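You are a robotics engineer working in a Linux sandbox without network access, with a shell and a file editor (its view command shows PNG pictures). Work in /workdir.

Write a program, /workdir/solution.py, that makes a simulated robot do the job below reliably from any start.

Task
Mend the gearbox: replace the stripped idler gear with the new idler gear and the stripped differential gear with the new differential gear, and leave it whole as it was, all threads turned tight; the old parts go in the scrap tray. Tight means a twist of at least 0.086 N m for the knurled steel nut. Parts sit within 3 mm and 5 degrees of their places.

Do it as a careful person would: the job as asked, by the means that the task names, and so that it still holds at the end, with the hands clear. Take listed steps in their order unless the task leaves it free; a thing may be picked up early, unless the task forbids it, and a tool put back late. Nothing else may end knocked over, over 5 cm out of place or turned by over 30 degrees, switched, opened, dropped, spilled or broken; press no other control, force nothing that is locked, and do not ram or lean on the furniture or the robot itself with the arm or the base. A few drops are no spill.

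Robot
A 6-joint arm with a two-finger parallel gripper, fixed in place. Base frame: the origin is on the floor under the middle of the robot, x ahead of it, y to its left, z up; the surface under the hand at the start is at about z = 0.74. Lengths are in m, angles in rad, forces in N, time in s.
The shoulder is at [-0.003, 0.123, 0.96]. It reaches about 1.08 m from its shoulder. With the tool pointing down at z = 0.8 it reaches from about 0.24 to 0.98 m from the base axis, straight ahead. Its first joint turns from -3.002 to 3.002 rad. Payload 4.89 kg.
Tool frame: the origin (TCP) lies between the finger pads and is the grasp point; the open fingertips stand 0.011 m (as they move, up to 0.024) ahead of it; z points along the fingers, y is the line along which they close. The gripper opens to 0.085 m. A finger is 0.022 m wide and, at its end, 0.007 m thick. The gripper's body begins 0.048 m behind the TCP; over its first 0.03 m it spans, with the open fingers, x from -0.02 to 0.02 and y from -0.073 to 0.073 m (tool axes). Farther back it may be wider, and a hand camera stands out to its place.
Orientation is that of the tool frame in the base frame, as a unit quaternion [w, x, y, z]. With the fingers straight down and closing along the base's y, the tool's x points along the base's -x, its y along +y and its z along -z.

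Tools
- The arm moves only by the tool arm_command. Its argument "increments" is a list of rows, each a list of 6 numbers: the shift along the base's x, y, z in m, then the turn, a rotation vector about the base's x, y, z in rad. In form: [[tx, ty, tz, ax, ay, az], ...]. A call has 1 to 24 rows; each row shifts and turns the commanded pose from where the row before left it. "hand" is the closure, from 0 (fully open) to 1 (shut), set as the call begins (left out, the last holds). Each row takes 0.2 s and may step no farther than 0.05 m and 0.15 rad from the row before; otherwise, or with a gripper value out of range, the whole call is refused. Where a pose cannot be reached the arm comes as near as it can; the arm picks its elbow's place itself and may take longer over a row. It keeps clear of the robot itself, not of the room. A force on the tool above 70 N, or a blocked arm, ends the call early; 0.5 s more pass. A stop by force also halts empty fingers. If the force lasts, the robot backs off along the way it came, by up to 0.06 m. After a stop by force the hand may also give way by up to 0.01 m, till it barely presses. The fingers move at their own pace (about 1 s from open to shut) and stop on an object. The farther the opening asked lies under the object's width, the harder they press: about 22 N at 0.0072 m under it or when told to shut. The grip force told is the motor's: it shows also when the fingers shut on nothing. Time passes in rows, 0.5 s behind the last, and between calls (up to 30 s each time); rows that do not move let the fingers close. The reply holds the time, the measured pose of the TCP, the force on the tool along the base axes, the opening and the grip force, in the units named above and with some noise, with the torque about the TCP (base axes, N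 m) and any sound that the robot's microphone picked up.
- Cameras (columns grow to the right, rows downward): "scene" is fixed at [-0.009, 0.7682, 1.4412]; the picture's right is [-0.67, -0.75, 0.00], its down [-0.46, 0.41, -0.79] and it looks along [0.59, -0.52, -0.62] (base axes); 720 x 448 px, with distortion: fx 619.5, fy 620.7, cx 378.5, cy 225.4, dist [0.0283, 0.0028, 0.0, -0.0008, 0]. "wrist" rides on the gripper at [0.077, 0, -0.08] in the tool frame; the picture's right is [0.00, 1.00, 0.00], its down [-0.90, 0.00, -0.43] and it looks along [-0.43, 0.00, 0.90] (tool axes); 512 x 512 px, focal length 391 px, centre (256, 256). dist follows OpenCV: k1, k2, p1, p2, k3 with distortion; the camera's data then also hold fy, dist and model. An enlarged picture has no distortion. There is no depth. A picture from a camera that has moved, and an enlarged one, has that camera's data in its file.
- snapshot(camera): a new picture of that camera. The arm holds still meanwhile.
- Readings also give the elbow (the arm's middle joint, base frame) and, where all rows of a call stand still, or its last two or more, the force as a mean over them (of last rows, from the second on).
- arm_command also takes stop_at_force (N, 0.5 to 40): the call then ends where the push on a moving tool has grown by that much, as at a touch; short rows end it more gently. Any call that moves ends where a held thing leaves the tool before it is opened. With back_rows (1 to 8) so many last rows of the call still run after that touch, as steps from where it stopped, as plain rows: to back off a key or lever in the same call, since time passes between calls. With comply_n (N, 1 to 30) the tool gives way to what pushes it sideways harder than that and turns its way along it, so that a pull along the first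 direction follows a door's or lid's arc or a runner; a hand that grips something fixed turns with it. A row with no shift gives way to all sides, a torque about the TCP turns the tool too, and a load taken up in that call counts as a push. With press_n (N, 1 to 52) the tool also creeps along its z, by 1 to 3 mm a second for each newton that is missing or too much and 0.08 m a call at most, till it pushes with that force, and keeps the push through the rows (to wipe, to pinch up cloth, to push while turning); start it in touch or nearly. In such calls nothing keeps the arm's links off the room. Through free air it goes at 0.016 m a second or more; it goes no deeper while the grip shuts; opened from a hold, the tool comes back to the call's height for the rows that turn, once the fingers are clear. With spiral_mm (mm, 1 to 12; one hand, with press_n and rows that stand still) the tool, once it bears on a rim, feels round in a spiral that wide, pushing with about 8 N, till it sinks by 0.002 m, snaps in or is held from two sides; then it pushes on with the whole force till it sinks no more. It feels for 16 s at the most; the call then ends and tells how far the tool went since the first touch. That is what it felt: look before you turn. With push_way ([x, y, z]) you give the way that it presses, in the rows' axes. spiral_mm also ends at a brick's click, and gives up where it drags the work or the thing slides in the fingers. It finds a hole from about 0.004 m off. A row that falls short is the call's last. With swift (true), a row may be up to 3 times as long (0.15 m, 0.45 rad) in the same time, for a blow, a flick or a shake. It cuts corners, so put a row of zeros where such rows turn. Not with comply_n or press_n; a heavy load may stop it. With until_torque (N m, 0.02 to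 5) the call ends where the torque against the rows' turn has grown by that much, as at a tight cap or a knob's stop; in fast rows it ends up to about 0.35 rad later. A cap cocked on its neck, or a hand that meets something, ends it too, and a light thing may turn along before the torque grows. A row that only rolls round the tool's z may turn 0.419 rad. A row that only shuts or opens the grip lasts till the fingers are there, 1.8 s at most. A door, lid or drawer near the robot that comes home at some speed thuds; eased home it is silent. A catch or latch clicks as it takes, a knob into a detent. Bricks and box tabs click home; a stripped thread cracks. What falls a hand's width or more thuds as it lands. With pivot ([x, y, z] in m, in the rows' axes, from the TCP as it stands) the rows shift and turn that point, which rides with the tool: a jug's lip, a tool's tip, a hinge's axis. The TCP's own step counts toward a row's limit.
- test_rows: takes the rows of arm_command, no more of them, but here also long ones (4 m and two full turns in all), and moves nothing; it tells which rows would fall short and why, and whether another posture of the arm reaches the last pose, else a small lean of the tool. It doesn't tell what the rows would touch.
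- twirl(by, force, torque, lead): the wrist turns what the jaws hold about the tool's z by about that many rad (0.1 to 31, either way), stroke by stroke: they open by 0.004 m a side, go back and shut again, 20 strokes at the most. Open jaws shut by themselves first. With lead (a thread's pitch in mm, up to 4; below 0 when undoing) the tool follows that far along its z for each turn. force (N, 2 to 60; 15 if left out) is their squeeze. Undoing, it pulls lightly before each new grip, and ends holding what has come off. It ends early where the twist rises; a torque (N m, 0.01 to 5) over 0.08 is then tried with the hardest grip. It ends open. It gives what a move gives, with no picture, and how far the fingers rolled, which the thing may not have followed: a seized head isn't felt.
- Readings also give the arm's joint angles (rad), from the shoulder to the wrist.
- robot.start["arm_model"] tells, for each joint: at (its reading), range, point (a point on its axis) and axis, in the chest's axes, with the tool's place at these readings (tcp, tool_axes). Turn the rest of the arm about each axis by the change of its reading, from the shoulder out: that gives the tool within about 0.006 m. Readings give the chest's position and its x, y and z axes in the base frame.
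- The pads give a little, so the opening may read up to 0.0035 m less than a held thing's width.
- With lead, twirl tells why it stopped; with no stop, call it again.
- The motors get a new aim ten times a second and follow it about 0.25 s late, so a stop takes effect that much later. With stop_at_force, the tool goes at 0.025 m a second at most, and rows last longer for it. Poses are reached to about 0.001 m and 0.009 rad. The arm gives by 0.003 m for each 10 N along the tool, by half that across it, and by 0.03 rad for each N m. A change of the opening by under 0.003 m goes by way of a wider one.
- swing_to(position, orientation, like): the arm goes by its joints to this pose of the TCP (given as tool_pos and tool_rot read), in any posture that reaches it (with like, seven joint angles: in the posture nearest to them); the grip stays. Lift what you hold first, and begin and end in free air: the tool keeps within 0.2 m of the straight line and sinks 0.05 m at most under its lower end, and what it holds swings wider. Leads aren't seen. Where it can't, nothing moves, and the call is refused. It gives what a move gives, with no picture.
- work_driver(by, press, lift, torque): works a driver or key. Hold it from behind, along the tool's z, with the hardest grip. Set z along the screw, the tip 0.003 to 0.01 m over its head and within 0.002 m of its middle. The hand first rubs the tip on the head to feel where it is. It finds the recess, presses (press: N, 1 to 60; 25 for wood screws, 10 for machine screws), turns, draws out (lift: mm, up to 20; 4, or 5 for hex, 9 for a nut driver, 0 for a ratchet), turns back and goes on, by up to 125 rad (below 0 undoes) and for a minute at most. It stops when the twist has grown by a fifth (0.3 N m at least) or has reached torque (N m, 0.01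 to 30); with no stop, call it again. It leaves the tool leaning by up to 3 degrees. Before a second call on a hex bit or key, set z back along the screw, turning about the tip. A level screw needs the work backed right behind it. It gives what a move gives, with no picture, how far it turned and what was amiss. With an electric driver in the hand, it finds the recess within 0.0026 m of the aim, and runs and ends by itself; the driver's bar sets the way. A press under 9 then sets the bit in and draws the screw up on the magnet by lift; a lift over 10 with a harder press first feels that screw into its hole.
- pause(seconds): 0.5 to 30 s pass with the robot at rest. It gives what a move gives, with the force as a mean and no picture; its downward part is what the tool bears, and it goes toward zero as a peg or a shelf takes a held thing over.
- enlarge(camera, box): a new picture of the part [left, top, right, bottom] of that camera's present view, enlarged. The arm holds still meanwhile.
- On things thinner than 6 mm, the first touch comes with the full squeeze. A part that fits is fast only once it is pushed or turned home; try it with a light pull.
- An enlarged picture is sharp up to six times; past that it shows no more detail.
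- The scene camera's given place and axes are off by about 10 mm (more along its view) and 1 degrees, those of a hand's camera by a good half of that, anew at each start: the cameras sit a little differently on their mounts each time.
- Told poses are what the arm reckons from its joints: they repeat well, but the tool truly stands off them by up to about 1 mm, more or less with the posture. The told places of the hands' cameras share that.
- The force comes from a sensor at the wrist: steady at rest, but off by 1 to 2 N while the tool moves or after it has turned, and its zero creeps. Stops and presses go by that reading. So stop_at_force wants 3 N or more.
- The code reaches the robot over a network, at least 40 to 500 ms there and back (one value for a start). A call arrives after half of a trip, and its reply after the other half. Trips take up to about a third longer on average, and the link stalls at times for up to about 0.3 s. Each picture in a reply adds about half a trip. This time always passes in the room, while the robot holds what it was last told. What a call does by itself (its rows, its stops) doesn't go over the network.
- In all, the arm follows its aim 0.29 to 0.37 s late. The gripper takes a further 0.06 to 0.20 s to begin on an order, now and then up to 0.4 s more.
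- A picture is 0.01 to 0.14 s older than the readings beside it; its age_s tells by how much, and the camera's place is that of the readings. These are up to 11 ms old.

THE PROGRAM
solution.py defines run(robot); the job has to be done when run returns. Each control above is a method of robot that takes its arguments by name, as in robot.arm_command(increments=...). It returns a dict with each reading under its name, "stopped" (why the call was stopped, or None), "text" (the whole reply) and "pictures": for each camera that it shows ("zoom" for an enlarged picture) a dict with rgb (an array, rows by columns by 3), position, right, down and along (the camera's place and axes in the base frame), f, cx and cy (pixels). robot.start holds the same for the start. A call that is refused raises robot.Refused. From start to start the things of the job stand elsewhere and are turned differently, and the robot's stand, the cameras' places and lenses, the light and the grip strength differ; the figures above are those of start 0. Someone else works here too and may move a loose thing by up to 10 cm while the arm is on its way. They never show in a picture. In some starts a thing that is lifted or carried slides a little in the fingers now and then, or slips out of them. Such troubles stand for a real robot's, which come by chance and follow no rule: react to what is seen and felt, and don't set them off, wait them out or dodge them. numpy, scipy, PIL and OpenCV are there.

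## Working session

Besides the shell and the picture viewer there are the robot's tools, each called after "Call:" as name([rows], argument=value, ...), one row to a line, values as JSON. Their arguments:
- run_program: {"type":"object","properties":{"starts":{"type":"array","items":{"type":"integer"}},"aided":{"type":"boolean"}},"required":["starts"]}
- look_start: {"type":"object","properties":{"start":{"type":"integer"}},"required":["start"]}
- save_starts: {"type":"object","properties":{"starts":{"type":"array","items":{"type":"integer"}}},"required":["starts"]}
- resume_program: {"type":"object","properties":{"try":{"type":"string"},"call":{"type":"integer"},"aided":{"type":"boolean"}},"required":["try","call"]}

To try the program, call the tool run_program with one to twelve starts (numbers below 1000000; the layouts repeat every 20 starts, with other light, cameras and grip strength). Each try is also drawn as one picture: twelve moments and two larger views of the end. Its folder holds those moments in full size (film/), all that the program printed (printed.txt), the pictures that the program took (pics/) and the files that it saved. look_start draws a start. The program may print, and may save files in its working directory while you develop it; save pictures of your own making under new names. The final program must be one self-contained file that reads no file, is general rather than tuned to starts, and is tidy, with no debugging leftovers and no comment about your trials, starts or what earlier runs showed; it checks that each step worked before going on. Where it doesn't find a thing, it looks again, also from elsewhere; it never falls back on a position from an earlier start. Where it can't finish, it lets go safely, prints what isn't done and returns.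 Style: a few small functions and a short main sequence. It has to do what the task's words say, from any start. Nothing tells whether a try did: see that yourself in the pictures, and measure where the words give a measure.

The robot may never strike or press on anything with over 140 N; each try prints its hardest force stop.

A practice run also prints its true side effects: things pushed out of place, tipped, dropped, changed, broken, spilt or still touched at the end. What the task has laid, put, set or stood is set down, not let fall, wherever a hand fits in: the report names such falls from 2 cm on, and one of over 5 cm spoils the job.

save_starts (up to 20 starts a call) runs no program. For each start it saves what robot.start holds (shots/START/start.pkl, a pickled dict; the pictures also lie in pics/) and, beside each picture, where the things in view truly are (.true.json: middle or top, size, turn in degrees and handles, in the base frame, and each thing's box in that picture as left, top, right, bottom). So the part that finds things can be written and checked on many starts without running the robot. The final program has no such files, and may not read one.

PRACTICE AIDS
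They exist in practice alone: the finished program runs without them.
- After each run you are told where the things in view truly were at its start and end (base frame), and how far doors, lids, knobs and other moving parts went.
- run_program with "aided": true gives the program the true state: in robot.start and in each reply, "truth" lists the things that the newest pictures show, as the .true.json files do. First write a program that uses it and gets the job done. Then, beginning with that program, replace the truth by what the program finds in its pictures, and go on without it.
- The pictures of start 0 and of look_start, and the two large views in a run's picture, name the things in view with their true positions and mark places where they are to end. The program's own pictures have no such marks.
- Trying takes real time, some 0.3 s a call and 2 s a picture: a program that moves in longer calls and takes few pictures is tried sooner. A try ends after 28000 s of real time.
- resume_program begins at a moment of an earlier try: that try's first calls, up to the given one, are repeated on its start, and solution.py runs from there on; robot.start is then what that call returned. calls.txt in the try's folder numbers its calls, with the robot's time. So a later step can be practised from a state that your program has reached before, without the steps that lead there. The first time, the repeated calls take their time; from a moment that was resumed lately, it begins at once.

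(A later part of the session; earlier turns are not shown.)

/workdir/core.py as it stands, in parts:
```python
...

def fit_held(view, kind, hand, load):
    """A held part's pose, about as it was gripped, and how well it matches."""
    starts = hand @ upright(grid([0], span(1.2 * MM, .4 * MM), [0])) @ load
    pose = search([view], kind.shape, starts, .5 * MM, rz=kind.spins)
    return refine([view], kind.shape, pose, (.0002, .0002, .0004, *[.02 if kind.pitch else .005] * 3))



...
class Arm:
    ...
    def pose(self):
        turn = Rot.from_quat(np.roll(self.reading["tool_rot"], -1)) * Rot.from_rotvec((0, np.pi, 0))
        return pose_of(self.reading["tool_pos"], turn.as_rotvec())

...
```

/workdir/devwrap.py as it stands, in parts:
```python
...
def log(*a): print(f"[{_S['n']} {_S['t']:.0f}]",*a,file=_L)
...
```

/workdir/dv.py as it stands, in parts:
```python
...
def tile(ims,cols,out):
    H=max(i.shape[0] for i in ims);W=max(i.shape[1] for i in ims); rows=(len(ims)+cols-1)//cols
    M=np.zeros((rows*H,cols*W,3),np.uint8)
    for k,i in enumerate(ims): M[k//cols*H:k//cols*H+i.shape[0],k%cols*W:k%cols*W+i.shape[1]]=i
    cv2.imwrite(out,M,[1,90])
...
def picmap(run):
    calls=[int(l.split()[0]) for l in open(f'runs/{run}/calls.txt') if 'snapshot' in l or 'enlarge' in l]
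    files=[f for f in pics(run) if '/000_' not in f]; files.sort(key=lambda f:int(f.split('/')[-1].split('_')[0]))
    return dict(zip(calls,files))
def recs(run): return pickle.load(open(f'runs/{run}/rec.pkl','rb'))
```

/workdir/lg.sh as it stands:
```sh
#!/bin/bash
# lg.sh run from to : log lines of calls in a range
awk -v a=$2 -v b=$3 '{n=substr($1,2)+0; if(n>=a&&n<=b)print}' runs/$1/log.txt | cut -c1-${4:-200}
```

Call:
run_program(starts=[0,1,2,3,4,6,8,11,13,14,17,19], aided=true)

```text
start 0: the program ran to its end; ended at 1676 s after 745 calls; force stops 0; side effects: none; picture: runs/019_start0/film.png
truly, at the start (base frame, m): idler gear middle [0.468, 0.348, 0.756], turned -77.0 degrees; differential gear middle [0.347, 0.22, 0.754], turned -14.0 degrees; gearbox cover middle [0.544, 0.319, 0.772], turned -90.0 degrees; spur gear middle [0.544, 0.357, 0.8], turned -90.0 degrees; knurled steel nut middle [0.544, 0.385, 0.787], turned -90.0 degrees; knurled steel nut middle [0.544, 0.253, 0.787], turned -90.0 degrees; knurled steel nut middle [0.544, 0.357, 0.811], turned -90.0 degrees; stripped differential gear middle [0.544, 0.295, 0.777], turned -90.0 degrees; scrap top [0.604, 0.531, 0.753], turned -90.0 degrees; gearbox case middle [0.544, 0.321, 0.782], turned -90.0 degrees; gearbox board middle [0.569, 0.316, 0.747], turned -90.0 degrees; scrap tray middle [0.604, 0.531, 0.76], turned -90.0 degrees
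truly, at the end (base frame, m): differential gear middle [0.544, 0.295, 0.777], turned -25.0 degrees; gearbox cover middle [0.544, 0.32, 0.772], turned -90.0 degrees; spur gear middle [0.544, 0.357, 0.8], turned -88.0 degrees; knurled steel nut middle [0.544, 0.386, 0.787], turned 106.0 degrees; knurled steel nut middle [0.543, 0.254, 0.787], turned 113.0 degrees; knurled steel nut middle [0.544, 0.358, 0.811], turned 71.0 degrees; stripped idler gear middle [0.601, 0.51, 0.76], turned 73.0 degrees; stripped differential gear middle [0.622, 0.55, 0.767], turned -87.0 degrees; scrap top [0.604, 0.531, 0.753], turned -90.0 degrees; gearbox case middle [0.544, 0.322, 0.782], turned -90.0 degrees; gearbox board middle [0.569, 0.316, 0.747], turned -90.0 degrees; scrap tray middle [0.604, 0.531, 0.76], turned -90.0 degrees; gearbox leaflet middle [0.844, 0.314, 0.873], turned -81.0 degrees
The gearbox is mended.

start 1: the program ran to its end; ended at 3845 s after 1548 calls; force stops 0; side effects: none; picture: runs/019_start1/film.png
truly, at the start (base frame, m): idler gear middle [0.393, 0.277, 0.747], turned -156.0 degrees; differential gear middle [0.387, 0.136, 0.754], turned -177.0 degrees; gearbox cover middle [0.544, 0.269, 0.772], turned -90.0 degrees; spur gear middle [0.544, 0.307, 0.8], turned -90.0 degrees; knurled steel nut middle [0.544, 0.335, 0.787], turned -90.0 degrees; knurled steel nut middle [0.544, 0.203, 0.787], turned -90.0 degrees; knurled steel nut middle [0.544, 0.307, 0.811], turned -90.0 degrees; stripped differential gear middle [0.544, 0.245, 0.777], turned -90.0 degrees; scrap top [0.604, 0.481, 0.753], turned -90.0 degrees
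truly, at the end (base frame, m): idler gear middle [0.393, 0.277, 0.747], turned -156.0 degrees; differential gear middle [0.387, 0.136, 0.754], turned -177.0 degrees; gearbox cover middle [0.494, 0.471, 0.758], turned -90.0 degrees; spur gear middle [0.572, 0.09, 0.754], turned -9.0 degrees; knurled steel nut middle [0.492, 0.12, 0.755], turned 151.0 degrees; knurled steel nut middle [0.532, 0.16, 0.755], turned 164.0 degrees; knurled steel nut middle [0.544, 0.128, 0.755], turned 116.0 degrees; stripped idler gear middle [0.584, 0.509, 0.76], turned -83.0 degrees; stripped differential gear middle [0.654, 0.273, 0.764], turned 73.0 degrees; scrap top [0.587, 0.48, 0.753], turned -87.0 degrees; gearbox case middle [0.543, 0.272, 0.782], turned -90.0 degrees; gearbox board middle [0.569, 0.266, 0.747], turned -90.0 degrees; scrap tray middle [0.587, 0.48, 0.76], turned -87.0 degrees; gearbox leaflet middle [0.861, 0.332, 0.873], turned -100.0 degrees
Stopped, because the stripped differential gear was not found. Not done: scrap the stripped differential gear; fit the new idler gear; fit the new differential gear; fit the cover; fit the cover's nut; fit the cover's nut; fit the spur gear; fit the spur gear's nut.

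start 2: the program ran to its end; ended at 1699 s after 819 calls; force stops 0; side effects: none; picture: runs/019_start2/film.png
truly, at the start (base frame, m): idler gear middle [0.477, 0.253, 0.756], turned -30.0 degrees; differential gear middle [0.554, 0.048, 0.759], turned 65.0 degrees; gearbox cover middle [0.544, 0.369, 0.772], turned -90.0 degrees; spur gear middle [0.544, 0.407, 0.8], turned -90.0 degrees; knurled steel nut middle [0.544, 0.435, 0.787], turned -90.0 degrees; knurled steel nut middle [0.544, 0.303, 0.787], turned -90.0 degrees; knurled steel nut middle [0.544, 0.407, 0.811], turned -90.0 degrees; stripped differential gear middle [0.544, 0.345, 0.777], turned -90.0 degrees; scrap top [0.604, 0.581, 0.753], turned -90.0 degrees; gearbox case middle [0.544, 0.371, 0.782], turned -90.0 degrees; gearbox board middle [0.569, 0.366, 0.747], turned -90.0 degrees; gearbox leaflet middle [0.829, 0.473, 0.873], turned -89.0 degrees
truly, at the end (base frame, m): differential gear middle [0.543, 0.344, 0.777], turned 61.0 degrees; gearbox cover middle [0.543, 0.369, 0.772], turned -90.0 degrees; spur gear middle [0.543, 0.407, 0.8], turned -148.0 degrees; knurled steel nut middle [0.543, 0.435, 0.787], turned -146.0 degrees; knurled steel nut middle [0.543, 0.303, 0.787], turned 89.0 degrees; knurled steel nut middle [0.543, 0.407, 0.811], turned 109.0 degrees; stripped idler gear middle [0.6, 0.609, 0.76], turned -85.0 degrees; stripped differential gear middle [0.599, 0.562, 0.767], turned -87.0 degrees; scrap top [0.603, 0.581, 0.753], turned -90.0 degrees; gearbox case middle [0.543, 0.371, 0.782], turned -90.0 degrees; gearbox board middle [0.568, 0.366, 0.747], turned -90.0 degrees; scrap tray middle [0.603, 0.581, 0.76], turned -90.0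 degrees; gearbox leaflet middle [0.829, 0.473, 0.873], turned -89.0 degrees
The gearbox is mended.

start 3: the program ran to its end; ended at 2946 s after 1378 calls; force stops 0; side effects: none; picture: runs/019_start3/film.png
truly, at the start (base frame, m): idler gear middle [0.298, -0.688, 0.756], turned 63.0 degrees; differential gear middle [0.054, -0.535, 0.76], turned -97.0 degrees; gearbox cover middle [0.369, -0.594, 0.772], turned 180.0 degrees; spur gear middle [0.407, -0.594, 0.8], turned -180.0 degrees; knurled steel nut middle [0.435, -0.594, 0.787], turned 180.0 degrees; knurled steel nut middle [0.303, -0.594, 0.787], turned 180.0 degrees; knurled steel nut middle [0.407, -0.594, 0.811], turned 180.0 degrees; stripped differential gear middle [0.345, -0.594, 0.777], turned -180.0 degrees; scrap top [0.581, -0.654, 0.753], turned -180.0 degrees; gearbox case middle [0.371, -0.594, 0.782], turned 180.0 degrees; scrap tray middle [0.581, -0.654, 0.76], turned -180.0 degrees; gearbox board middle [0.366, -0.619, 0.747], turned -180.0 degrees
truly, at the end (base frame, m): differential gear middle [0.346, -0.593, 0.777], turned -94.0 degrees; gearbox cover middle [0.369, -0.593, 0.772], turned -180.0 degrees; spur gear middle [0.408, -0.593, 0.8], turned -178.0 degrees; knurled steel nut middle [0.436, -0.593, 0.787], turned 25.0 degrees; knurled steel nut middle [0.304, -0.593, 0.787], turned 96.0 degrees; knurled steel nut middle [0.408, -0.593, 0.811], turned 25.0 degrees; stripped idler gear middle [0.61, -0.651, 0.76], turned -138.0 degrees; stripped differential gear middle [0.562, -0.651, 0.767], turned -99.0 degrees; scrap top [0.581, -0.654, 0.753], turned 180.0 degrees; gearbox case middle [0.372, -0.593, 0.782], turned 180.0 degrees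; gearbox board middle [0.366, -0.619, 0.747], turned 180.0 degrees; scrap tray middle [0.581, -0.654, 0.76], turned 180.0 degrees; gearbox leaflet middle [0.394, -0.914, 0.873], turned 166.0 degrees
The gearbox is mended.

start 4: the program ran to its end; ended at 1714 s after 841 calls; force stops 0; side effects: none; picture: runs/019_start4/film.png
truly, at the start (base frame, m): idler gear middle [0.351, 0.544, 0.756], turned 90.0 degrees; differential gear middle [0.274, 0.501, 0.763], turned -36.0 degrees; gearbox cover middle [0.159, 0.681, 0.772], turned -45.0 degrees; spur gear middle [0.132, 0.708, 0.8], turned -45.0 degrees; knurled steel nut middle [0.112, 0.728, 0.787], turned -45.0 degrees; knurled steel nut middle [0.206, 0.634, 0.787], turned -45.0 degrees; knurled steel nut middle [0.132, 0.708, 0.811], turned -45.0 degrees; stripped differential gear middle [0.176, 0.664, 0.777], turned -45.0 degrees; scrap top [0.052, 0.873, 0.753], turned -45.0 degrees; gearbox case middle [0.158, 0.682, 0.782], turned -45.0 degrees; gearbox board middle [0.179, 0.696, 0.747], turned -45.0 degrees; scrap tray middle [0.052, 0.873, 0.76], turned -45.0 degrees
truly, at the end (base frame, m): differential gear middle [0.174, 0.665, 0.777], turned -31.0 degrees; gearbox cover middle [0.157, 0.682, 0.772], turned -45.0 degrees; spur gear middle [0.131, 0.709, 0.8], turned -43.0 degrees; knurled steel nut middle [0.111, 0.728, 0.787], turned -133.0 degrees; knurled steel nut middle [0.204, 0.635, 0.787], turned 136.0 degrees; knurled steel nut middle [0.131, 0.709, 0.811], turned 154.0 degrees; stripped idler gear middle [0.028, 0.893, 0.76], turned -40.0 degrees; stripped differential gear middle [0.064, 0.857, 0.767], turned -42.0 degrees; scrap top [0.051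, 0.874, 0.753], turned -45.0 degrees; gearbox case middle [0.156, 0.683, 0.782], turned -45.0 degrees; gearbox board middle [0.178, 0.697, 0.747], turned -45.0 degrees; scrap tray middle [0.051, 0.874, 0.76], turned -45.0 degrees; gearbox leaflet middle [0.284, 0.967, 0.873], turned -47.0 degrees
The gearbox is mended.

start 6: the program ran to its end; ended at 1573 s after 844 calls; force stops 0; side effects: none; picture: runs/019_start6/film.png
truly, at the start (base frame, m): idler gear middle [0.674, 0.164, 0.756], turned -95.0 degrees; differential gear middle [0.397, 0.08, 0.754], turned 53.0 degrees; gearbox cover middle [0.594, 0.169, 0.772], turned -90.0 degrees; spur gear middle [0.594, 0.207, 0.8], turned -90.0 degrees; knurled steel nut middle [0.594, 0.235, 0.787], turned -90.0 degrees; knurled steel nut middle [0.594, 0.103, 0.787], turned -90.0 degrees; knurled steel nut middle [0.594, 0.207, 0.811], turned -90.0 degrees; stripped differential gear middle [0.594, 0.145, 0.777], turned -90.0 degrees; scrap top [0.654, 0.381, 0.753], turned -90.0 degrees; gearbox case middle [0.594, 0.171, 0.782], turned -90.0 degrees; gearbox board middle [0.619, 0.166, 0.747], turned -90.0 degrees; scrap tray middle [0.654, 0.381, 0.76], turned -90.0 degrees
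truly, at the end (base frame, m): differential gear middle [0.593, 0.145, 0.777], turned 54.0 degrees; gearbox cover middle [0.593, 0.169, 0.772], turned -90.0 degrees; spur gear middle [0.593, 0.208, 0.8], turned -88.0 degrees; knurled steel nut middle [0.593, 0.236, 0.787], turned 115.0 degrees; knurled steel nut middle [0.593, 0.104, 0.787], turned 110.0 degrees; knurled steel nut middle [0.593, 0.208, 0.811], turned 120.0 degrees; stripped idler gear middle [0.651, 0.412, 0.76], turned -27.0 degrees; stripped differential gear middle [0.661, 0.361, 0.767], turned -63.0 degrees; scrap top [0.653, 0.381, 0.753], turned -90.0 degrees; gearbox case middle [0.593, 0.172, 0.782], turned -90.0 degrees; gearbox board middle [0.619, 0.166, 0.747], turned -90.0 degrees; scrap tray middle [0.653, 0.381, 0.76], turned -90.0 degrees; gearbox leaflet middle [0.913, 0.22, 0.873], turned -103.0 degrees
The gearbox is mended.

start 8: the program ran to its end; ended at 1548 s after 734 calls; force stops 0; side effects: none; picture: runs/019_start8/film.png
truly, at the start (base frame, m): idler gear middle [0.333, -0.545, 0.752], turned -169.0 degrees; differential gear middle [0.026, -0.649, 0.763], turned 75.0 degrees; gearbox cover middle [0.319, -0.644, 0.772], turned 180.0 degrees; spur gear middle [0.357, -0.644, 0.8], turned -180.0 degrees; knurled steel nut middle [0.385, -0.644, 0.787], turned 180.0 degrees; knurled steel nut middle [0.253, -0.644, 0.787], turned 180.0 degrees; knurled steel nut middle [0.357, -0.644, 0.811], turned 180.0 degrees; stripped differential gear middle [0.295, -0.644, 0.777], turned -180.0 degrees; scrap top [0.531, -0.704, 0.753], turned -180.0 degrees
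truly, at the end (base frame, m): differential gear middle [0.294, -0.645, 0.777], turned 72.0 degrees; gearbox cover middle [0.318, -0.646, 0.772], turned -180.0 degrees; spur gear middle [0.139, -0.675, 0.754], turned 180.0 degrees; knurled steel nut middle [0.384, -0.645, 0.787], turned 5.0 degrees; knurled steel nut middle [0.182, -0.625, 0.758], turned 90.0 degrees; knurled steel nut middle [0.178, -0.647, 0.755], turned 29.0 degrees; stripped idler gear middle [0.561, -0.703, 0.76], turned -175.0 degrees; stripped differential gear middle [0.511, -0.703, 0.767], turned -177.0 degrees; scrap top [0.531, -0.705, 0.753], turned -180.0 degrees; gearbox case middle [0.32, -0.645, 0.782], turned -180.0 degrees; gearbox board middle [0.316, -0.67, 0.747], turned -180.0 degrees; scrap tray middle [0.531, -0.705, 0.76], turned -180.0 degrees; gearbox leaflet middle [0.344, -0.935, 0.873], turned 172.0 degrees
Stopped, because the hand was stopped: stopped in row 7: the force on the tool changed by as much as was asked; the commanded pose now lies on the row's line, as far along as the tool got. Not done: fit the cover's nut; fit the spur gear; fit the spur gear's nut.

start 11: the program ran to its end; ended at 2326 s after 2950 calls; force stops 0; side effects: none; picture: runs/019_start11/film.png
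truly, at the start (base frame, m): idler gear middle [0.221, -0.741, 0.756], turned -23.0 degrees; differential gear middle [-0.05, -0.594, 0.763], turned -176.0 degrees; gearbox cover middle [0.219, -0.644, 0.772], turned 180.0 degrees; spur gear middle [0.257, -0.644, 0.8], turned -180.0 degrees; knurled steel nut middle [0.285, -0.644, 0.787], turned 180.0 degrees; knurled steel nut middle [0.153, -0.644, 0.787], turned 180.0 degrees; knurled steel nut middle [0.257, -0.644, 0.811], turned 180.0 degrees; stripped differential gear middle [0.195, -0.644, 0.777], turned -180.0 degrees; scrap top [0.431, -0.704, 0.753], turned -180.0 degrees
truly, at the end (base frame, m): idler gear middle [0.221, -0.741, 0.756], turned -23.0 degrees; differential gear middle [0.005, -0.675, 0.763], turned -179.0 degrees; gearbox cover middle [0.419, -0.593, 0.758], turned -180.0 degrees; spur gear middle [0.04, -0.594, 0.754], turned -180.0 degrees; knurled steel nut middle [0.089, -0.593, 0.755], turned 58.0 degrees; knurled steel nut middle [0.08, -0.693, 0.755], turned 48.0 degrees; knurled steel nut middle [0.08, -0.643, 0.755], turned 27.0 degrees; stripped idler gear middle [0.46, -0.7, 0.76], turned -175.0 degrees; stripped differential gear middle [0.281, -0.67, 0.784], turned 177.0 degrees; scrap top [0.431, -0.704, 0.753], turned 180.0 degrees; gearbox case middle [0.222, -0.643, 0.782], turned -180.0 degrees; gearbox board middle [0.216, -0.669, 0.747], turned 180.0 degrees; scrap tray middle [0.431, -0.704, 0.76], turned 180.0 degrees
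Stopped, because the stripped differential gear is out of reach. Not done: scrap the stripped differential gear; fit the new idler gear; fit the new differential gear; fit the cover; fit the cover's nut; fit the cover's nut; fit the spur gear; fit the spur gear's nut.

start 13: the program ran to its end; ended at 1325 s after 719 calls; force stops 0; side effects: gb spur is still touched; picture: runs/019_start13/film.png
truly, at the start (base frame, m): idler gear middle [0.209, -0.722, 0.756], turned -97.0 degrees; differential gear middle [0.048, -0.627, 0.763], turned 112.0 degrees; gearbox cover middle [0.319, -0.644, 0.772], turned 180.0 degrees; spur gear middle [0.357, -0.644, 0.8], turned -180.0 degrees; knurled steel nut middle [0.385, -0.644, 0.787], turned 180.0 degrees; knurled steel nut middle [0.253, -0.644, 0.787], turned 180.0 degrees; knurled steel nut middle [0.357, -0.644, 0.811], turned 180.0 degrees; stripped differential gear middle [0.295, -0.644, 0.777], turned -180.0 degrees; scrap top [0.531, -0.704, 0.753], turned -180.0 degrees
truly, at the end (base frame, m): differential gear middle [0.295, -0.643, 0.777], turned 115.0 degrees; gearbox cover middle [0.319, -0.643, 0.772], turned 180.0 degrees; spur gear middle [0.109, -0.608, 0.799], turned 29.0 degrees; knurled steel nut middle [0.385, -0.643, 0.787], turned 18.0 degrees; knurled steel nut middle [0.253, -0.643, 0.787], turned 169.0 degrees; knurled steel nut middle [0.178, -0.644, 0.755], turned 27.0 degrees; stripped idler gear middle [0.561, -0.702, 0.76], turned -175.0 degrees; stripped differential gear middle [0.51, -0.702, 0.767], turned -178.0 degrees; scrap top [0.531, -0.704, 0.753], turned 180.0 degrees; gearbox case middle [0.321, -0.643, 0.782], turned 180.0 degrees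; gearbox board middle [0.316, -0.669, 0.747], turned 180.0 degrees; gearbox leaflet middle [0.352, -0.948, 0.873], turned -171.0 degrees; scrap tray middle [0.531, -0.704, 0.76], turned 180.0 degrees
Stopped, because the arm does not reach that far. Not done: fit the spur gear; fit the spur gear's nut.
The hand could not withdraw: the arm does not reach that far.

start 14: the program ran to its end; ended at 3722 s after 2730 calls; force stops 0; side effects: none; picture: runs/019_start14/film.png
truly, at the start (base frame, m): idler gear middle [0.521, 0.018, 0.756], turned 39.0 degrees; differential gear middle [0.661, 0.063, 0.763], turned -11.0 degrees; gearbox cover middle [0.594, 0.269, 0.772], turned -90.0 degrees; spur gear middle [0.594, 0.307, 0.8], turned -90.0 degrees; knurled steel nut middle [0.594, 0.335, 0.787], turned -90.0 degrees; knurled steel nut middle [0.594, 0.203, 0.787], turned -90.0 degrees; knurled steel nut middle [0.594, 0.307, 0.811], turned -90.0 degrees; stripped differential gear middle [0.594, 0.245, 0.777], turned -90.0 degrees; scrap top [0.654, 0.481, 0.753], turned -90.0 degrees; gearbox case middle [0.594, 0.271, 0.782], turned -90.0 degrees; gearbox board middle [0.619, 0.266, 0.747], turned -90.0 degrees
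truly, at the end (base frame, m): idler gear middle [0.521, 0.018, 0.756], turned 39.0 degrees; differential gear middle [0.661, 0.063, 0.763], turned -11.0 degrees; gearbox cover middle [0.589, 0.342, 0.784], turned -97.0 degrees; spur gear middle [0.564, 0.089, 0.754], turned -90.0 degrees; knurled steel nut middle [0.545, 0.139, 0.755], turned 151.0 degrees; knurled steel nut middle [0.644, 0.129, 0.755], turned 177.0 degrees; knurled steel nut middle [0.594, 0.13, 0.755], turned 115.0 degrees; stripped idler gear middle [0.595, 0.285, 0.77], turned -89.0 degrees; stripped differential gear middle [0.595, 0.246, 0.777], turned -90.0 degrees; scrap top [0.654, 0.481, 0.753], turned -90.0 degrees; gearbox case middle [0.594, 0.272, 0.782], turned -90.0 degrees; gearbox board middle [0.619, 0.266, 0.747], turned -90.0 degrees; scrap tray middle [0.654, 0.481, 0.76], turned -90.0 degrees; gearbox leaflet middle [0.906, 0.365, 0.873], turned -92.0 degrees
Stopped, because the cover was not found. Not done: set aside the cover; scrap the stripped idler gear; scrap the stripped differential gear; fit the new idler gear; fit the new differential gear; fit the cover; fit the cover's nut; fit the cover's nut; fit the spur gear; fit the spur gear's nut.

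start 17: the program ran to its end; ended at 2882 s after 2311 calls; force stops 0; side effects: none; picture: runs/019_start17/film.png
truly, at the start (base frame, m): idler gear middle [0.559, 0.147, 0.756], turned 110.0 degrees; differential gear middle [0.421, 0.241, 0.754], turned -92.0 degrees; gearbox cover middle [0.544, 0.269, 0.772], turned -90.0 degrees; spur gear middle [0.544, 0.307, 0.8], turned -90.0 degrees; knurled steel nut middle [0.544, 0.335, 0.787], turned -90.0 degrees; knurled steel nut middle [0.544, 0.203, 0.787], turned -90.0 degrees; knurled steel nut middle [0.544, 0.307, 0.811], turned -90.0 degrees; stripped differential gear middle [0.544, 0.245, 0.777], turned -90.0 degrees; scrap top [0.604, 0.481, 0.753], turned -90.0 degrees; gearbox case middle [0.544, 0.271, 0.782], turned -90.0 degrees; gearbox board middle [0.569, 0.266, 0.747], turned -90.0 degrees; scrap tray middle [0.604, 0.481, 0.76], turned -90.0 degrees; gearbox leaflet middle [0.817, 0.272, 0.873], turned -85.0 degrees
truly, at the end (base frame, m): idler gear middle [0.559, 0.147, 0.756], turned 110.0 degrees; differential gear middle [0.421, 0.241, 0.754], turned -92.0 degrees; gearbox cover middle [0.479, 0.354, 0.763], turned -117.0 degrees; spur gear middle [0.515, 0.069, 0.754], turned -90.0 degrees; knurled steel nut middle [0.594, 0.109, 0.755], turned 150.0 degrees; knurled steel nut middle [0.504, 0.149, 0.755], turned 126.0 degrees; knurled steel nut middle [0.545, 0.109, 0.755], turned 153.0 degrees; stripped idler gear middle [0.544, 0.284, 0.77], turned -90.0 degrees; stripped differential gear middle [0.544, 0.245, 0.777], turned -90.0 degrees; scrap top [0.604, 0.481, 0.753], turned -90.0 degrees; gearbox case middle [0.544, 0.271, 0.782], turned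 -90.0 degrees; gearbox board middle [0.569, 0.266, 0.747], turned -90.0 degrees; scrap tray middle [0.604, 0.481, 0.76], turned -90.0 degrees; gearbox leaflet middle [0.817, 0.272, 0.873], turned -85.0 degrees
Stopped, because the cover was not found. Not done: set aside the cover; scrap the stripped idler gear; scrap the stripped differential gear; fit the new idler gear; fit the new differential gear; fit the cover; fit the cover's nut; fit the cover's nut; fit the spur gear; fit the spur gear's nut.

start 19: the program ran to its end; ended at 9691 s after 4742 calls; force stops 0; side effects: none; picture: runs/019_start19/film.png
truly, at the start (base frame, m): idler gear middle [0.387, -0.665, 0.756], turned -78.0 degrees; differential gear middle [0.035, -0.648, 0.763], turned -49.0 degrees; gearbox cover middle [0.269, -0.594, 0.772], turned 180.0 degrees; spur gear middle [0.307, -0.594, 0.8], turned -180.0 degrees; knurled steel nut middle [0.335, -0.594, 0.787], turned 180.0 degrees; knurled steel nut middle [0.203, -0.594, 0.787], turned 180.0 degrees; knurled steel nut middle [0.307, -0.594, 0.811], turned 180.0 degrees; stripped differential gear middle [0.245, -0.594, 0.777], turned -180.0 degrees; scrap top [0.481, -0.654, 0.753], turned -180.0 degrees; gearbox case middle [0.271, -0.594, 0.782], turned 180.0 degrees; gearbox board middle [0.266, -0.619, 0.747], turned -180.0 degrees; scrap tray middle [0.481, -0.654, 0.76], turned -180.0 degrees
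truly, at the end (base frame, m): idler gear middle [0.387, -0.665, 0.756], turned -78.0 degrees; differential gear middle [0.035, -0.648, 0.763], turned -49.0 degrees; gearbox cover middle [0.27, -0.594, 0.772], turned 180.0 degrees; spur gear middle [0.308, -0.594, 0.8], turned 180.0 degrees; knurled steel nut middle [0.336, -0.594, 0.787], turned 180.0 degrees; knurled steel nut middle [0.204, -0.594, 0.787], turned 180.0 degrees; knurled steel nut middle [0.271, -0.594, 0.792], turned 98.0 degrees; stripped differential gear middle [0.245, -0.594, 0.777], turned 180.0 degrees; scrap top [0.481, -0.654, 0.753], turned -180.0 degrees; gearbox case middle [0.272, -0.594, 0.782], turned 180.0 degrees; gearbox board middle [0.266, -0.619, 0.747], turned -180.0 degrees; scrap tray middle [0.481, -0.654, 0.76], turned -180.0 degrees; gearbox leaflet middle [0.367, -0.891, 0.873], turned -169.0 degrees
Stopped, because the spur gear's nut was not found. Not done: set aside the spur gear's nut; set aside the spur gear; set aside the cover's nut; set aside the cover's nut; set aside the cover; scrap the stripped idler gear; scrap the stripped differential gear; fit the new idler gear; fit the new differential gear; fit the cover; fit the cover's nut; fit the cover's nut; fit the spur gear; fit the spur gear's nut.
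```

```bash
cd /workdir && cat > dr.sh <<'E'
#!/bin/bash
# per try: steps that had a drop or trouble, with their outcome
for d in runs/$1*; do echo "== ${d#runs/} $(tail -1 $d/log.txt)"; grep -E 'DROP|TROUBLE|CRASH|REFUSED|tip_over|STOP.*left' $d/log.txt | sed -E 's/; the commanded pose.*//; s/stopped in row [0-9]*: //; s/the force on the tool changed by as much as was asked/force/' | grep -v "let go on purpose" | awk '{k=$0; sub(/^\[[0-9 ]*\]/,"",k); if(k==p){n++}else{if(n)printf "   (x%d more)\n",n; n=0; print}; p=k} END{if(n)printf "   (x%d more)\n",n}' | cut -c1-${2:-130}; done
E
chmod +x dr.sh; ./dr.sh 019
```

```text
== 019_start0 [745 1676] END 0 unreachable tests cpu 87
[147 343] DROP cover's nut (-5.1 -73.7 102.5 y159.4 l0.5)
[259 604] DROP cover (-45.2 194.2 80.7 y90.5 l0.0)
[290 656] DROP stripped idler gear (6.3 33.8 105.5 y85.7 l28.6)
== 019_start1 [1548 3844] END 3 unreachable tests cpu 1720
[99 204] DROP spur gear (7.7 -13.8 99.7 y90.5 l0.5)
[171 366] DROP cover's nut (-9.9 -81.1 102.9 y147.0 l0.2)
[335 694]   . 9 {} (589.7 417.5 864.1 y89.1 l0.6) F [-0.3, -0.6, 0.1] Tz 0.01 gap 0.0 22.2 STOP the held thing left the tool
[335 694] TROUBLE the hand was stopped: the held thing left the tool
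[531 1196] TROUBLE the stripped differential gear is not in the hand
   (x1 more)
[910 2260] TROUBLE the stripped differential gear was not found
[926 2300] TROUBLE the hand was stopped: force
[928 2305] TROUBLE the arm does not reach that far
[951 2338] TROUBLE the stripped differential gear is not in the hand
   (x5 more)
[1493 3702] TROUBLE the hand was stopped: force
[1546 3838] TROUBLE the stripped differential gear was not found
== 019_start11 [2950 2326] END 2004 unreachable tests cpu 807
[260 529] DROP cover (0.3 13.2 102.3 y90.1 l0.3)
[356 668] DROP stripped differential gear (21.4 53.8 115.5 y88.7 l0.5)
[609 824] TROUBLE the stripped differential gear is out of reach
[669 974] TROUBLE the stripped differential gear was not found
[938 1183] TROUBLE the stripped differential gear is out of reach
   (x7 more)
[2435 1902] TROUBLE the stripped differential gear was not found
[2726 2166] TROUBLE the stripped differential gear is out of reach
   (x1 more)
== 019_start13 [719 1325] END 2 unreachable tests cpu 84
[141 293] DROP cover's nut (-15.0 -87.9 102.2 y137.7 l0.2)
[542 1003] > tip_over
[637 1214] DROP spur gear (26.6 -154.8 73.2 y88.7 l0.4)
[666 1256] > tip_over
   (x1 more)
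[707 1314] TROUBLE the arm does not reach that far
   (x12 more)
== 019_start14 [2730 3722] END 0 unreachable tests cpu 556
[137 313] DROP cover's nut (-0.3 -65.5 103.2 y160.2 l0.5)
[279 614] DROP cover (-14.2 67.6 100.5 y90.3 l0.2)
[466 848] TROUBLE the cover was not found
   (x12 more)
== 019_start17 [2311 2882] END 0 unreachable tests cpu 447
[71 147] DROP spur gear's nut (4.0 -36.6 101.8 y141.3 l0.4)
[268 551] DROP cover (-13.6 67.8 101.3 y90.1 l0.3)
[431 733] TROUBLE the cover was not found
   (x12 more)
== 019_start19 [4742 9690] END 73 unreachable tests cpu 5791
[76 151] DROP spur gear's nut (0.6 -0.4 102.2 y148.2 l0.4)
[442 883] TROUBLE the spur gear's nut was not found
   (x12 more)
== 019_start2 [819 1699] END 0 unreachable tests cpu 83
[99 205] DROP spur gear (10.4 -41.1 100.0 y90.2 l0.3)
[251 552] DROP cover's nut (21.5 -14.4 103.9 y115.9 l0.5)
[302 650] DROP cover (-0.1 14.3 100.6 y89.9 l0.3)
[691 1425] > tip_over
== 019_start3 [1378 2946] END 19 unreachable tests cpu 811
[138 305] DROP cover's nut (-10.0 -81.2 104.0 y148.2 l0.3)
[305 624] DROP stripped idler gear (13.8 59.5 107.1 y86.1 l28.6)
[371 731] DROP stripped differential gear (0.1 -23.7 116.4 y87.0 l0.4)
[739 1687] TROUBLE the stripped differential gear was not found
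[925 2027] TROUBLE the new differential gear does not lie right in the hand
[1020 2178] DROP cover's nut (50.2 -130.7 61.2 y94.7 l0.1)
[1225 2643] DROP spur gear (30.8 -180.9 61.2 y88.0 l0.2)
[1294 2746] DROP spur gear's nut (-0.3 -117.9 82.1 y87.9 l0.3)
== 019_start4 [841 1714] END 0 unreachable tests cpu 92
[220 481] DROP cover's nut (6.2 39.9 104.5 y129.6 l0.1)
[350 695] DROP new idler gear (27.0 -150.2 87.1 y88.5 l0.0)
[455 882] TROUBLE the new differential gear does not lie right in the hand
[724 1458] DROP spur gear (39.6 -181.0 60.4 y88.1 l0.3)
== 019_start6 [844 1573] END 0 unreachable tests cpu 118
[293 545] DROP stripped idler gear (13.4 60.7 105.0 y86.0 l28.7)
[359 639] DROP stripped differential gear (21.0 54.9 116.9 y88.6 l0.5)
== 019_start8 [734 1548] END 0 unreachable tests cpu 140
[138 311] DROP cover's nut (-20.2 -95.8 103.9 y131.0 l0.3)
[536 1108] TROUBLE the hand was stopped: force
   (x13 more)
```

```bash
cd /workdir && for x in "19 76 100" "14 279 300" "17 268 290" "11 356 400"; do set -- $x; echo "== $1"; ./lg.sh 019_start$1 $2 $3 170 | grep -E "FIT|   T |CASE|TROUBLE|OFFSET" | head -14; done
```

```text
== 19
[78 154] TROUBLE the hand was stopped: let go on purpose
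[83 160]    T gearbox cover [0.27, -0.594, 0.772] yaw 180.0 tilt 0
[83 160]    T spur gear [0.308, -0.594, 0.8] yaw 180.0 tilt 0
[83 160]    T knurled steel nut [0.336, -0.594, 0.787] yaw 180.0 tilt 0
[83 160]    T knurled steel nut [0.204, -0.594, 0.787] yaw 180.0 tilt 0
[83 160]    T knurled steel nut [0.271, -0.594, 0.792] yaw 98.0 tilt 125
[83 160]    T gearbox case [0.272, -0.594, 0.782] yaw 180.0 tilt 0
[86 164]  FIT NUT spur gear's nut [83, 86] 0.31 (205.3 -596.1 788.7 y-129.4 l4.5) moved (6.2 -4.7 13.8 y0.1 l4.5) err [1.6, -2.5, -4.2] true yaw 180.0 tilt 0 0.5s
[86 164]  FIT NUT.upsets[0] spur gear's nut [83, 86] 0.22 (205.6 -597.4 786.4 y-129.4 l4.6) moved (7.1 -3.6 11.5 y0.1 l4.6) err [2.0, -3.7, -6.6] true yaw 180.0 tilt 0 0.
[86 164]  FIT NUT.upsets[1] spur gear's nut [83, 86] 0.17 (210.3 -608.0 791.7 y114.3 l1.2) moved (12.3 6.6 10.8 y-116.2 l1.2) err [6.2, -13.8, -4.3] true yaw 180.0 tilt 0
[95 182]  FIT NUT spur gear's nut [92, 95] 0.19 (257.3 -514.7 749.8 y89.8 l23.3) moved (2.3 -7.1 -11.1 y-0.2 l23.3) err [-15.0, 81.3, -47.7] true yaw 98.0 tilt 125 0.4s
[95 182]  FIT NUT.upsets[0] spur gear's nut [92, 95] 0.15 (257.0 -514.7 747.9 y89.2 l36.3) moved (2.3 -6.8 -13.0 y-0.8 l36.3) err [-12.4, 82.5, -48.9] true yaw 98.0 tilt 
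[95 182]  FIT NUT.upsets[1] spur gear's nut [92, 95] 0.26 (245.0 -519.1 747.9 y-93.2 l0.4) moved (-2.0 5.2 -19.0 y176.8 l0.4) err [-26.0, 74.9, -53.1] true yaw 98.0 tilt 
== 14
[281 617] TROUBLE the hand was stopped: let go on purpose
[286 623]    T gearbox cover [0.589, 0.342, 0.784] yaw -97.0 tilt 52
[289 627]    T stripped idler gear [0.595, 0.285, 0.77] yaw -89.0 tilt 0
[289 627]  FIT COVER cover [286, 289] -0.00 (556.8 415.3 756.4 y-29.2 l0.4) moved (-3.6 12.2 -10.4 y-29.4 l0.4) err [-32.2, 73.2, -36.6] true yaw -97.0 tilt 52 1.1s
[298 639]  FIT COVER cover [295, 298] 0.12 (587.5 342.5 789.5 y1.3 l31.5) moved (-0.7 4.0 2.7 y-6.2 l31.5) err [2.6, -1.7, -2.2] true yaw -97.0 tilt 52 1.2s
== 17
[270 554] TROUBLE the hand was stopped: let go on purpose
[275 560]    T gearbox cover [0.479, 0.354, 0.763] yaw -117.0 tilt 170
[278 563]    T stripped idler gear [0.544, 0.284, 0.77] yaw -90.0 tilt 0
[278 563]  FIT COVER cover [275, 278] -0.00 (521.8 416.1 774.4 y3.2 l1.6) moved (11.9 11.8 7.6 y2.9 l1.6) err [43.0, 62.0, 2.5] true yaw -117.0 tilt 170 1.0s
[287 574]  FIT COVER cover [284, 287] 0.25 (476.8 354.9 771.7 y-27.6 l10.0) moved (0.2 -0.6 4.9 y2.4 l10.0) err [-0.7, 0.9, -0.2] true yaw -117.0 tilt 170 1.0s
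== 11
[358 670] TROUBLE the hand was stopped: let go on purpose
[363 677]    T stripped differential gear [0.281, -0.67, 0.784] yaw 177.0 tilt 47
[369 683]  FIT DIFF stripped differential gear [366, 369] 0.00 (315.9 -666.2 769.7 y-95.1 l43.1) moved (-12.5 -9.3 -7.1 y-4.3 l43.1) err [28.5, -3.2, -24.5] true yaw 177.
[369 683]  FIT DIFF.upsets[0] stripped differential gear [366, 369] 0.00 (339.5 -679.3 782.0 y1.2 l66.8) moved (0.3 14.4 5.2 y92.0 l66.8) err [45.7, -9.2, -7.5] true yaw 
[369 683]  FIT DIFF.upsets[1] stripped differential gear [366, 369] 0.00 (313.3 -665.8 803.1 y-176.8 l1.3) moved (-12.8 -12.0 4.3 y-85.9 l1.3) err [32.9, 4.2, -5.9] true 
[378 704]  FIT DIFF stripped differential gear [375, 378] 0.02 (446.9 -712.6 765.2 y170.3 l0.4) moved (8.3 -12.3 -11.6 y5.3 l0.4) err [165.9, -42.5, -32.8] true yaw 177.0
[378 704]  FIT DIFF.upsets[0] stripped differential gear [375, 378] 0.12 (468.4 -743.9 774.0 y-99.4 l65.2) moved (-20.5 12.4 -2.8 y95.6 l65.2) err [186.2, -61.3, -15.8] t
[378 704]  FIT DIFF.upsets[1] stripped differential gear [375, 378] 0.00 (463.6 -722.2 810.9 y168.1 l1.0) moved (-10.3 -7.4 12.1 y3.1 l1.0) err [182.2, -52.1, 1.9] true y
[384 718]  FIT DIFF stripped differential gear [381, 384] 0.01 (415.6 -816.8 765.3 y7.1 l38.5) moved (-12.1 -6.2 -11.5 y7.1 l38.5) err [130.2, -154.4, -29.7] true yaw 177
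[384 718]  FIT DIFF.upsets[0] stripped differential gear [381, 384] 0.07 (419.9 -826.5 757.5 y-92.4 l70.0) moved (-7.9 -15.9 -19.3 y-92.4 l70.0) err [139.5, -143.4, -31.2
[384 718]  FIT DIFF.upsets[1] stripped differential gear [381, 384] 0.26 (421.5 -802.3 801.3 y-87.0 l1.3) moved (-6.3 8.3 2.5 y-87.0 l1.3) err [140.5, -132.9, -7.7] true 
[390 732]  FIT DIFF stripped differential gear [387, 390] 0.03 (275.3 -666.2 784.8 y55.0 l1.6) moved (-7.6 10.0 8.0 y-5.0 l1.6) err [-5.7, 3.4, -13.2] true yaw 177.0 tilt
[390 732]  FIT DIFF.upsets[0] stripped differential gear [387, 390] 0.00 (292.1 -662.1 800.9 y-164.8 l71.7) moved (4.4 -2.5 24.1 y135.2 l71.7) err [24.3, 6.3, 12.5] true 
[390 732]  FIT DIFF.upsets[1] stripped differential gear [387, 390] 0.32 (280.2 -657.4 785.1 y-96.5 l1.9) moved (2.5 10.2 -13.7 y-156.5 l1.9) err [-0.9, 11.7, -23.9] true
```

```bash
cd /workdir && python3 - <<'E'
from dv import *
ims=[]
def near(run,a,b,name):
    R=[r for r in recs(run) if r[0]!='fit_held' and a<=r[2][0]<=b]
    def d(r):
        T=[t for t in r[7] if t['name']==name and 'centre' in t and t['tilt']>5]
        return min([norm(r[4][:2,3]-t['centre'][:2]) for t in T],default=9)
    r=min(R,key=d); print(run,r[2],round(d(r),3),[(q[0],round(q[6],2)) for q in R if q[2]==r[2]]); return r[2]
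for run,a,b,name in (('019_start19',76,442,'knurled steel nut'),('019_start14',279,466,'gearbox cover'),('019_start17',268,431,'gearbox cover'),('019_start11',356,609,'stripped differential gear'),('019_start1',335,531,'stripped differential gear'),('019_start8',500,536,'knurled steel nut')):
    M=picmap(run)
    for n in near(run,a,b,name):
        im=cv2.resize(cv2.imread(M[n]),(440,440),interpolation=cv2.INTER_AREA); cv2.putText(im,run[9:]+':'+str(n),(5,18),0,.6,(0,255,0),2); ims.append(im)
tile(ims,4,'v/a.jpg')
E
```

```text
019_start19 [143, 146] 0.002 [('NUT', np.float64(0.22)), ('NUT.upsets[0]', np.float64(0.11)), ('NUT.upsets[1]', np.float64(0.22))]
019_start14 [361, 364] 0.003 [('COVER', np.float64(0.02))]
019_start17 [338, 341] 0.002 [('COVER', np.float64(0.28))]
019_start11 [387, 390] 0.009 [('DIFF', np.float64(0.03)), ('DIFF.upsets[0]', np.float64(0.0)), ('DIFF.upsets[1]', np.float64(0.32))]
019_start1 [460, 463] 0.009 [('DIFF', np.float64(0.1)), ('DIFF.upsets[0]', np.float64(0.25)), ('DIFF.upsets[1]', np.float64(0.25))]
019_start8 [528, 531] 0.002 [('NUT.upsets[1]', np.float64(0.65))]
```

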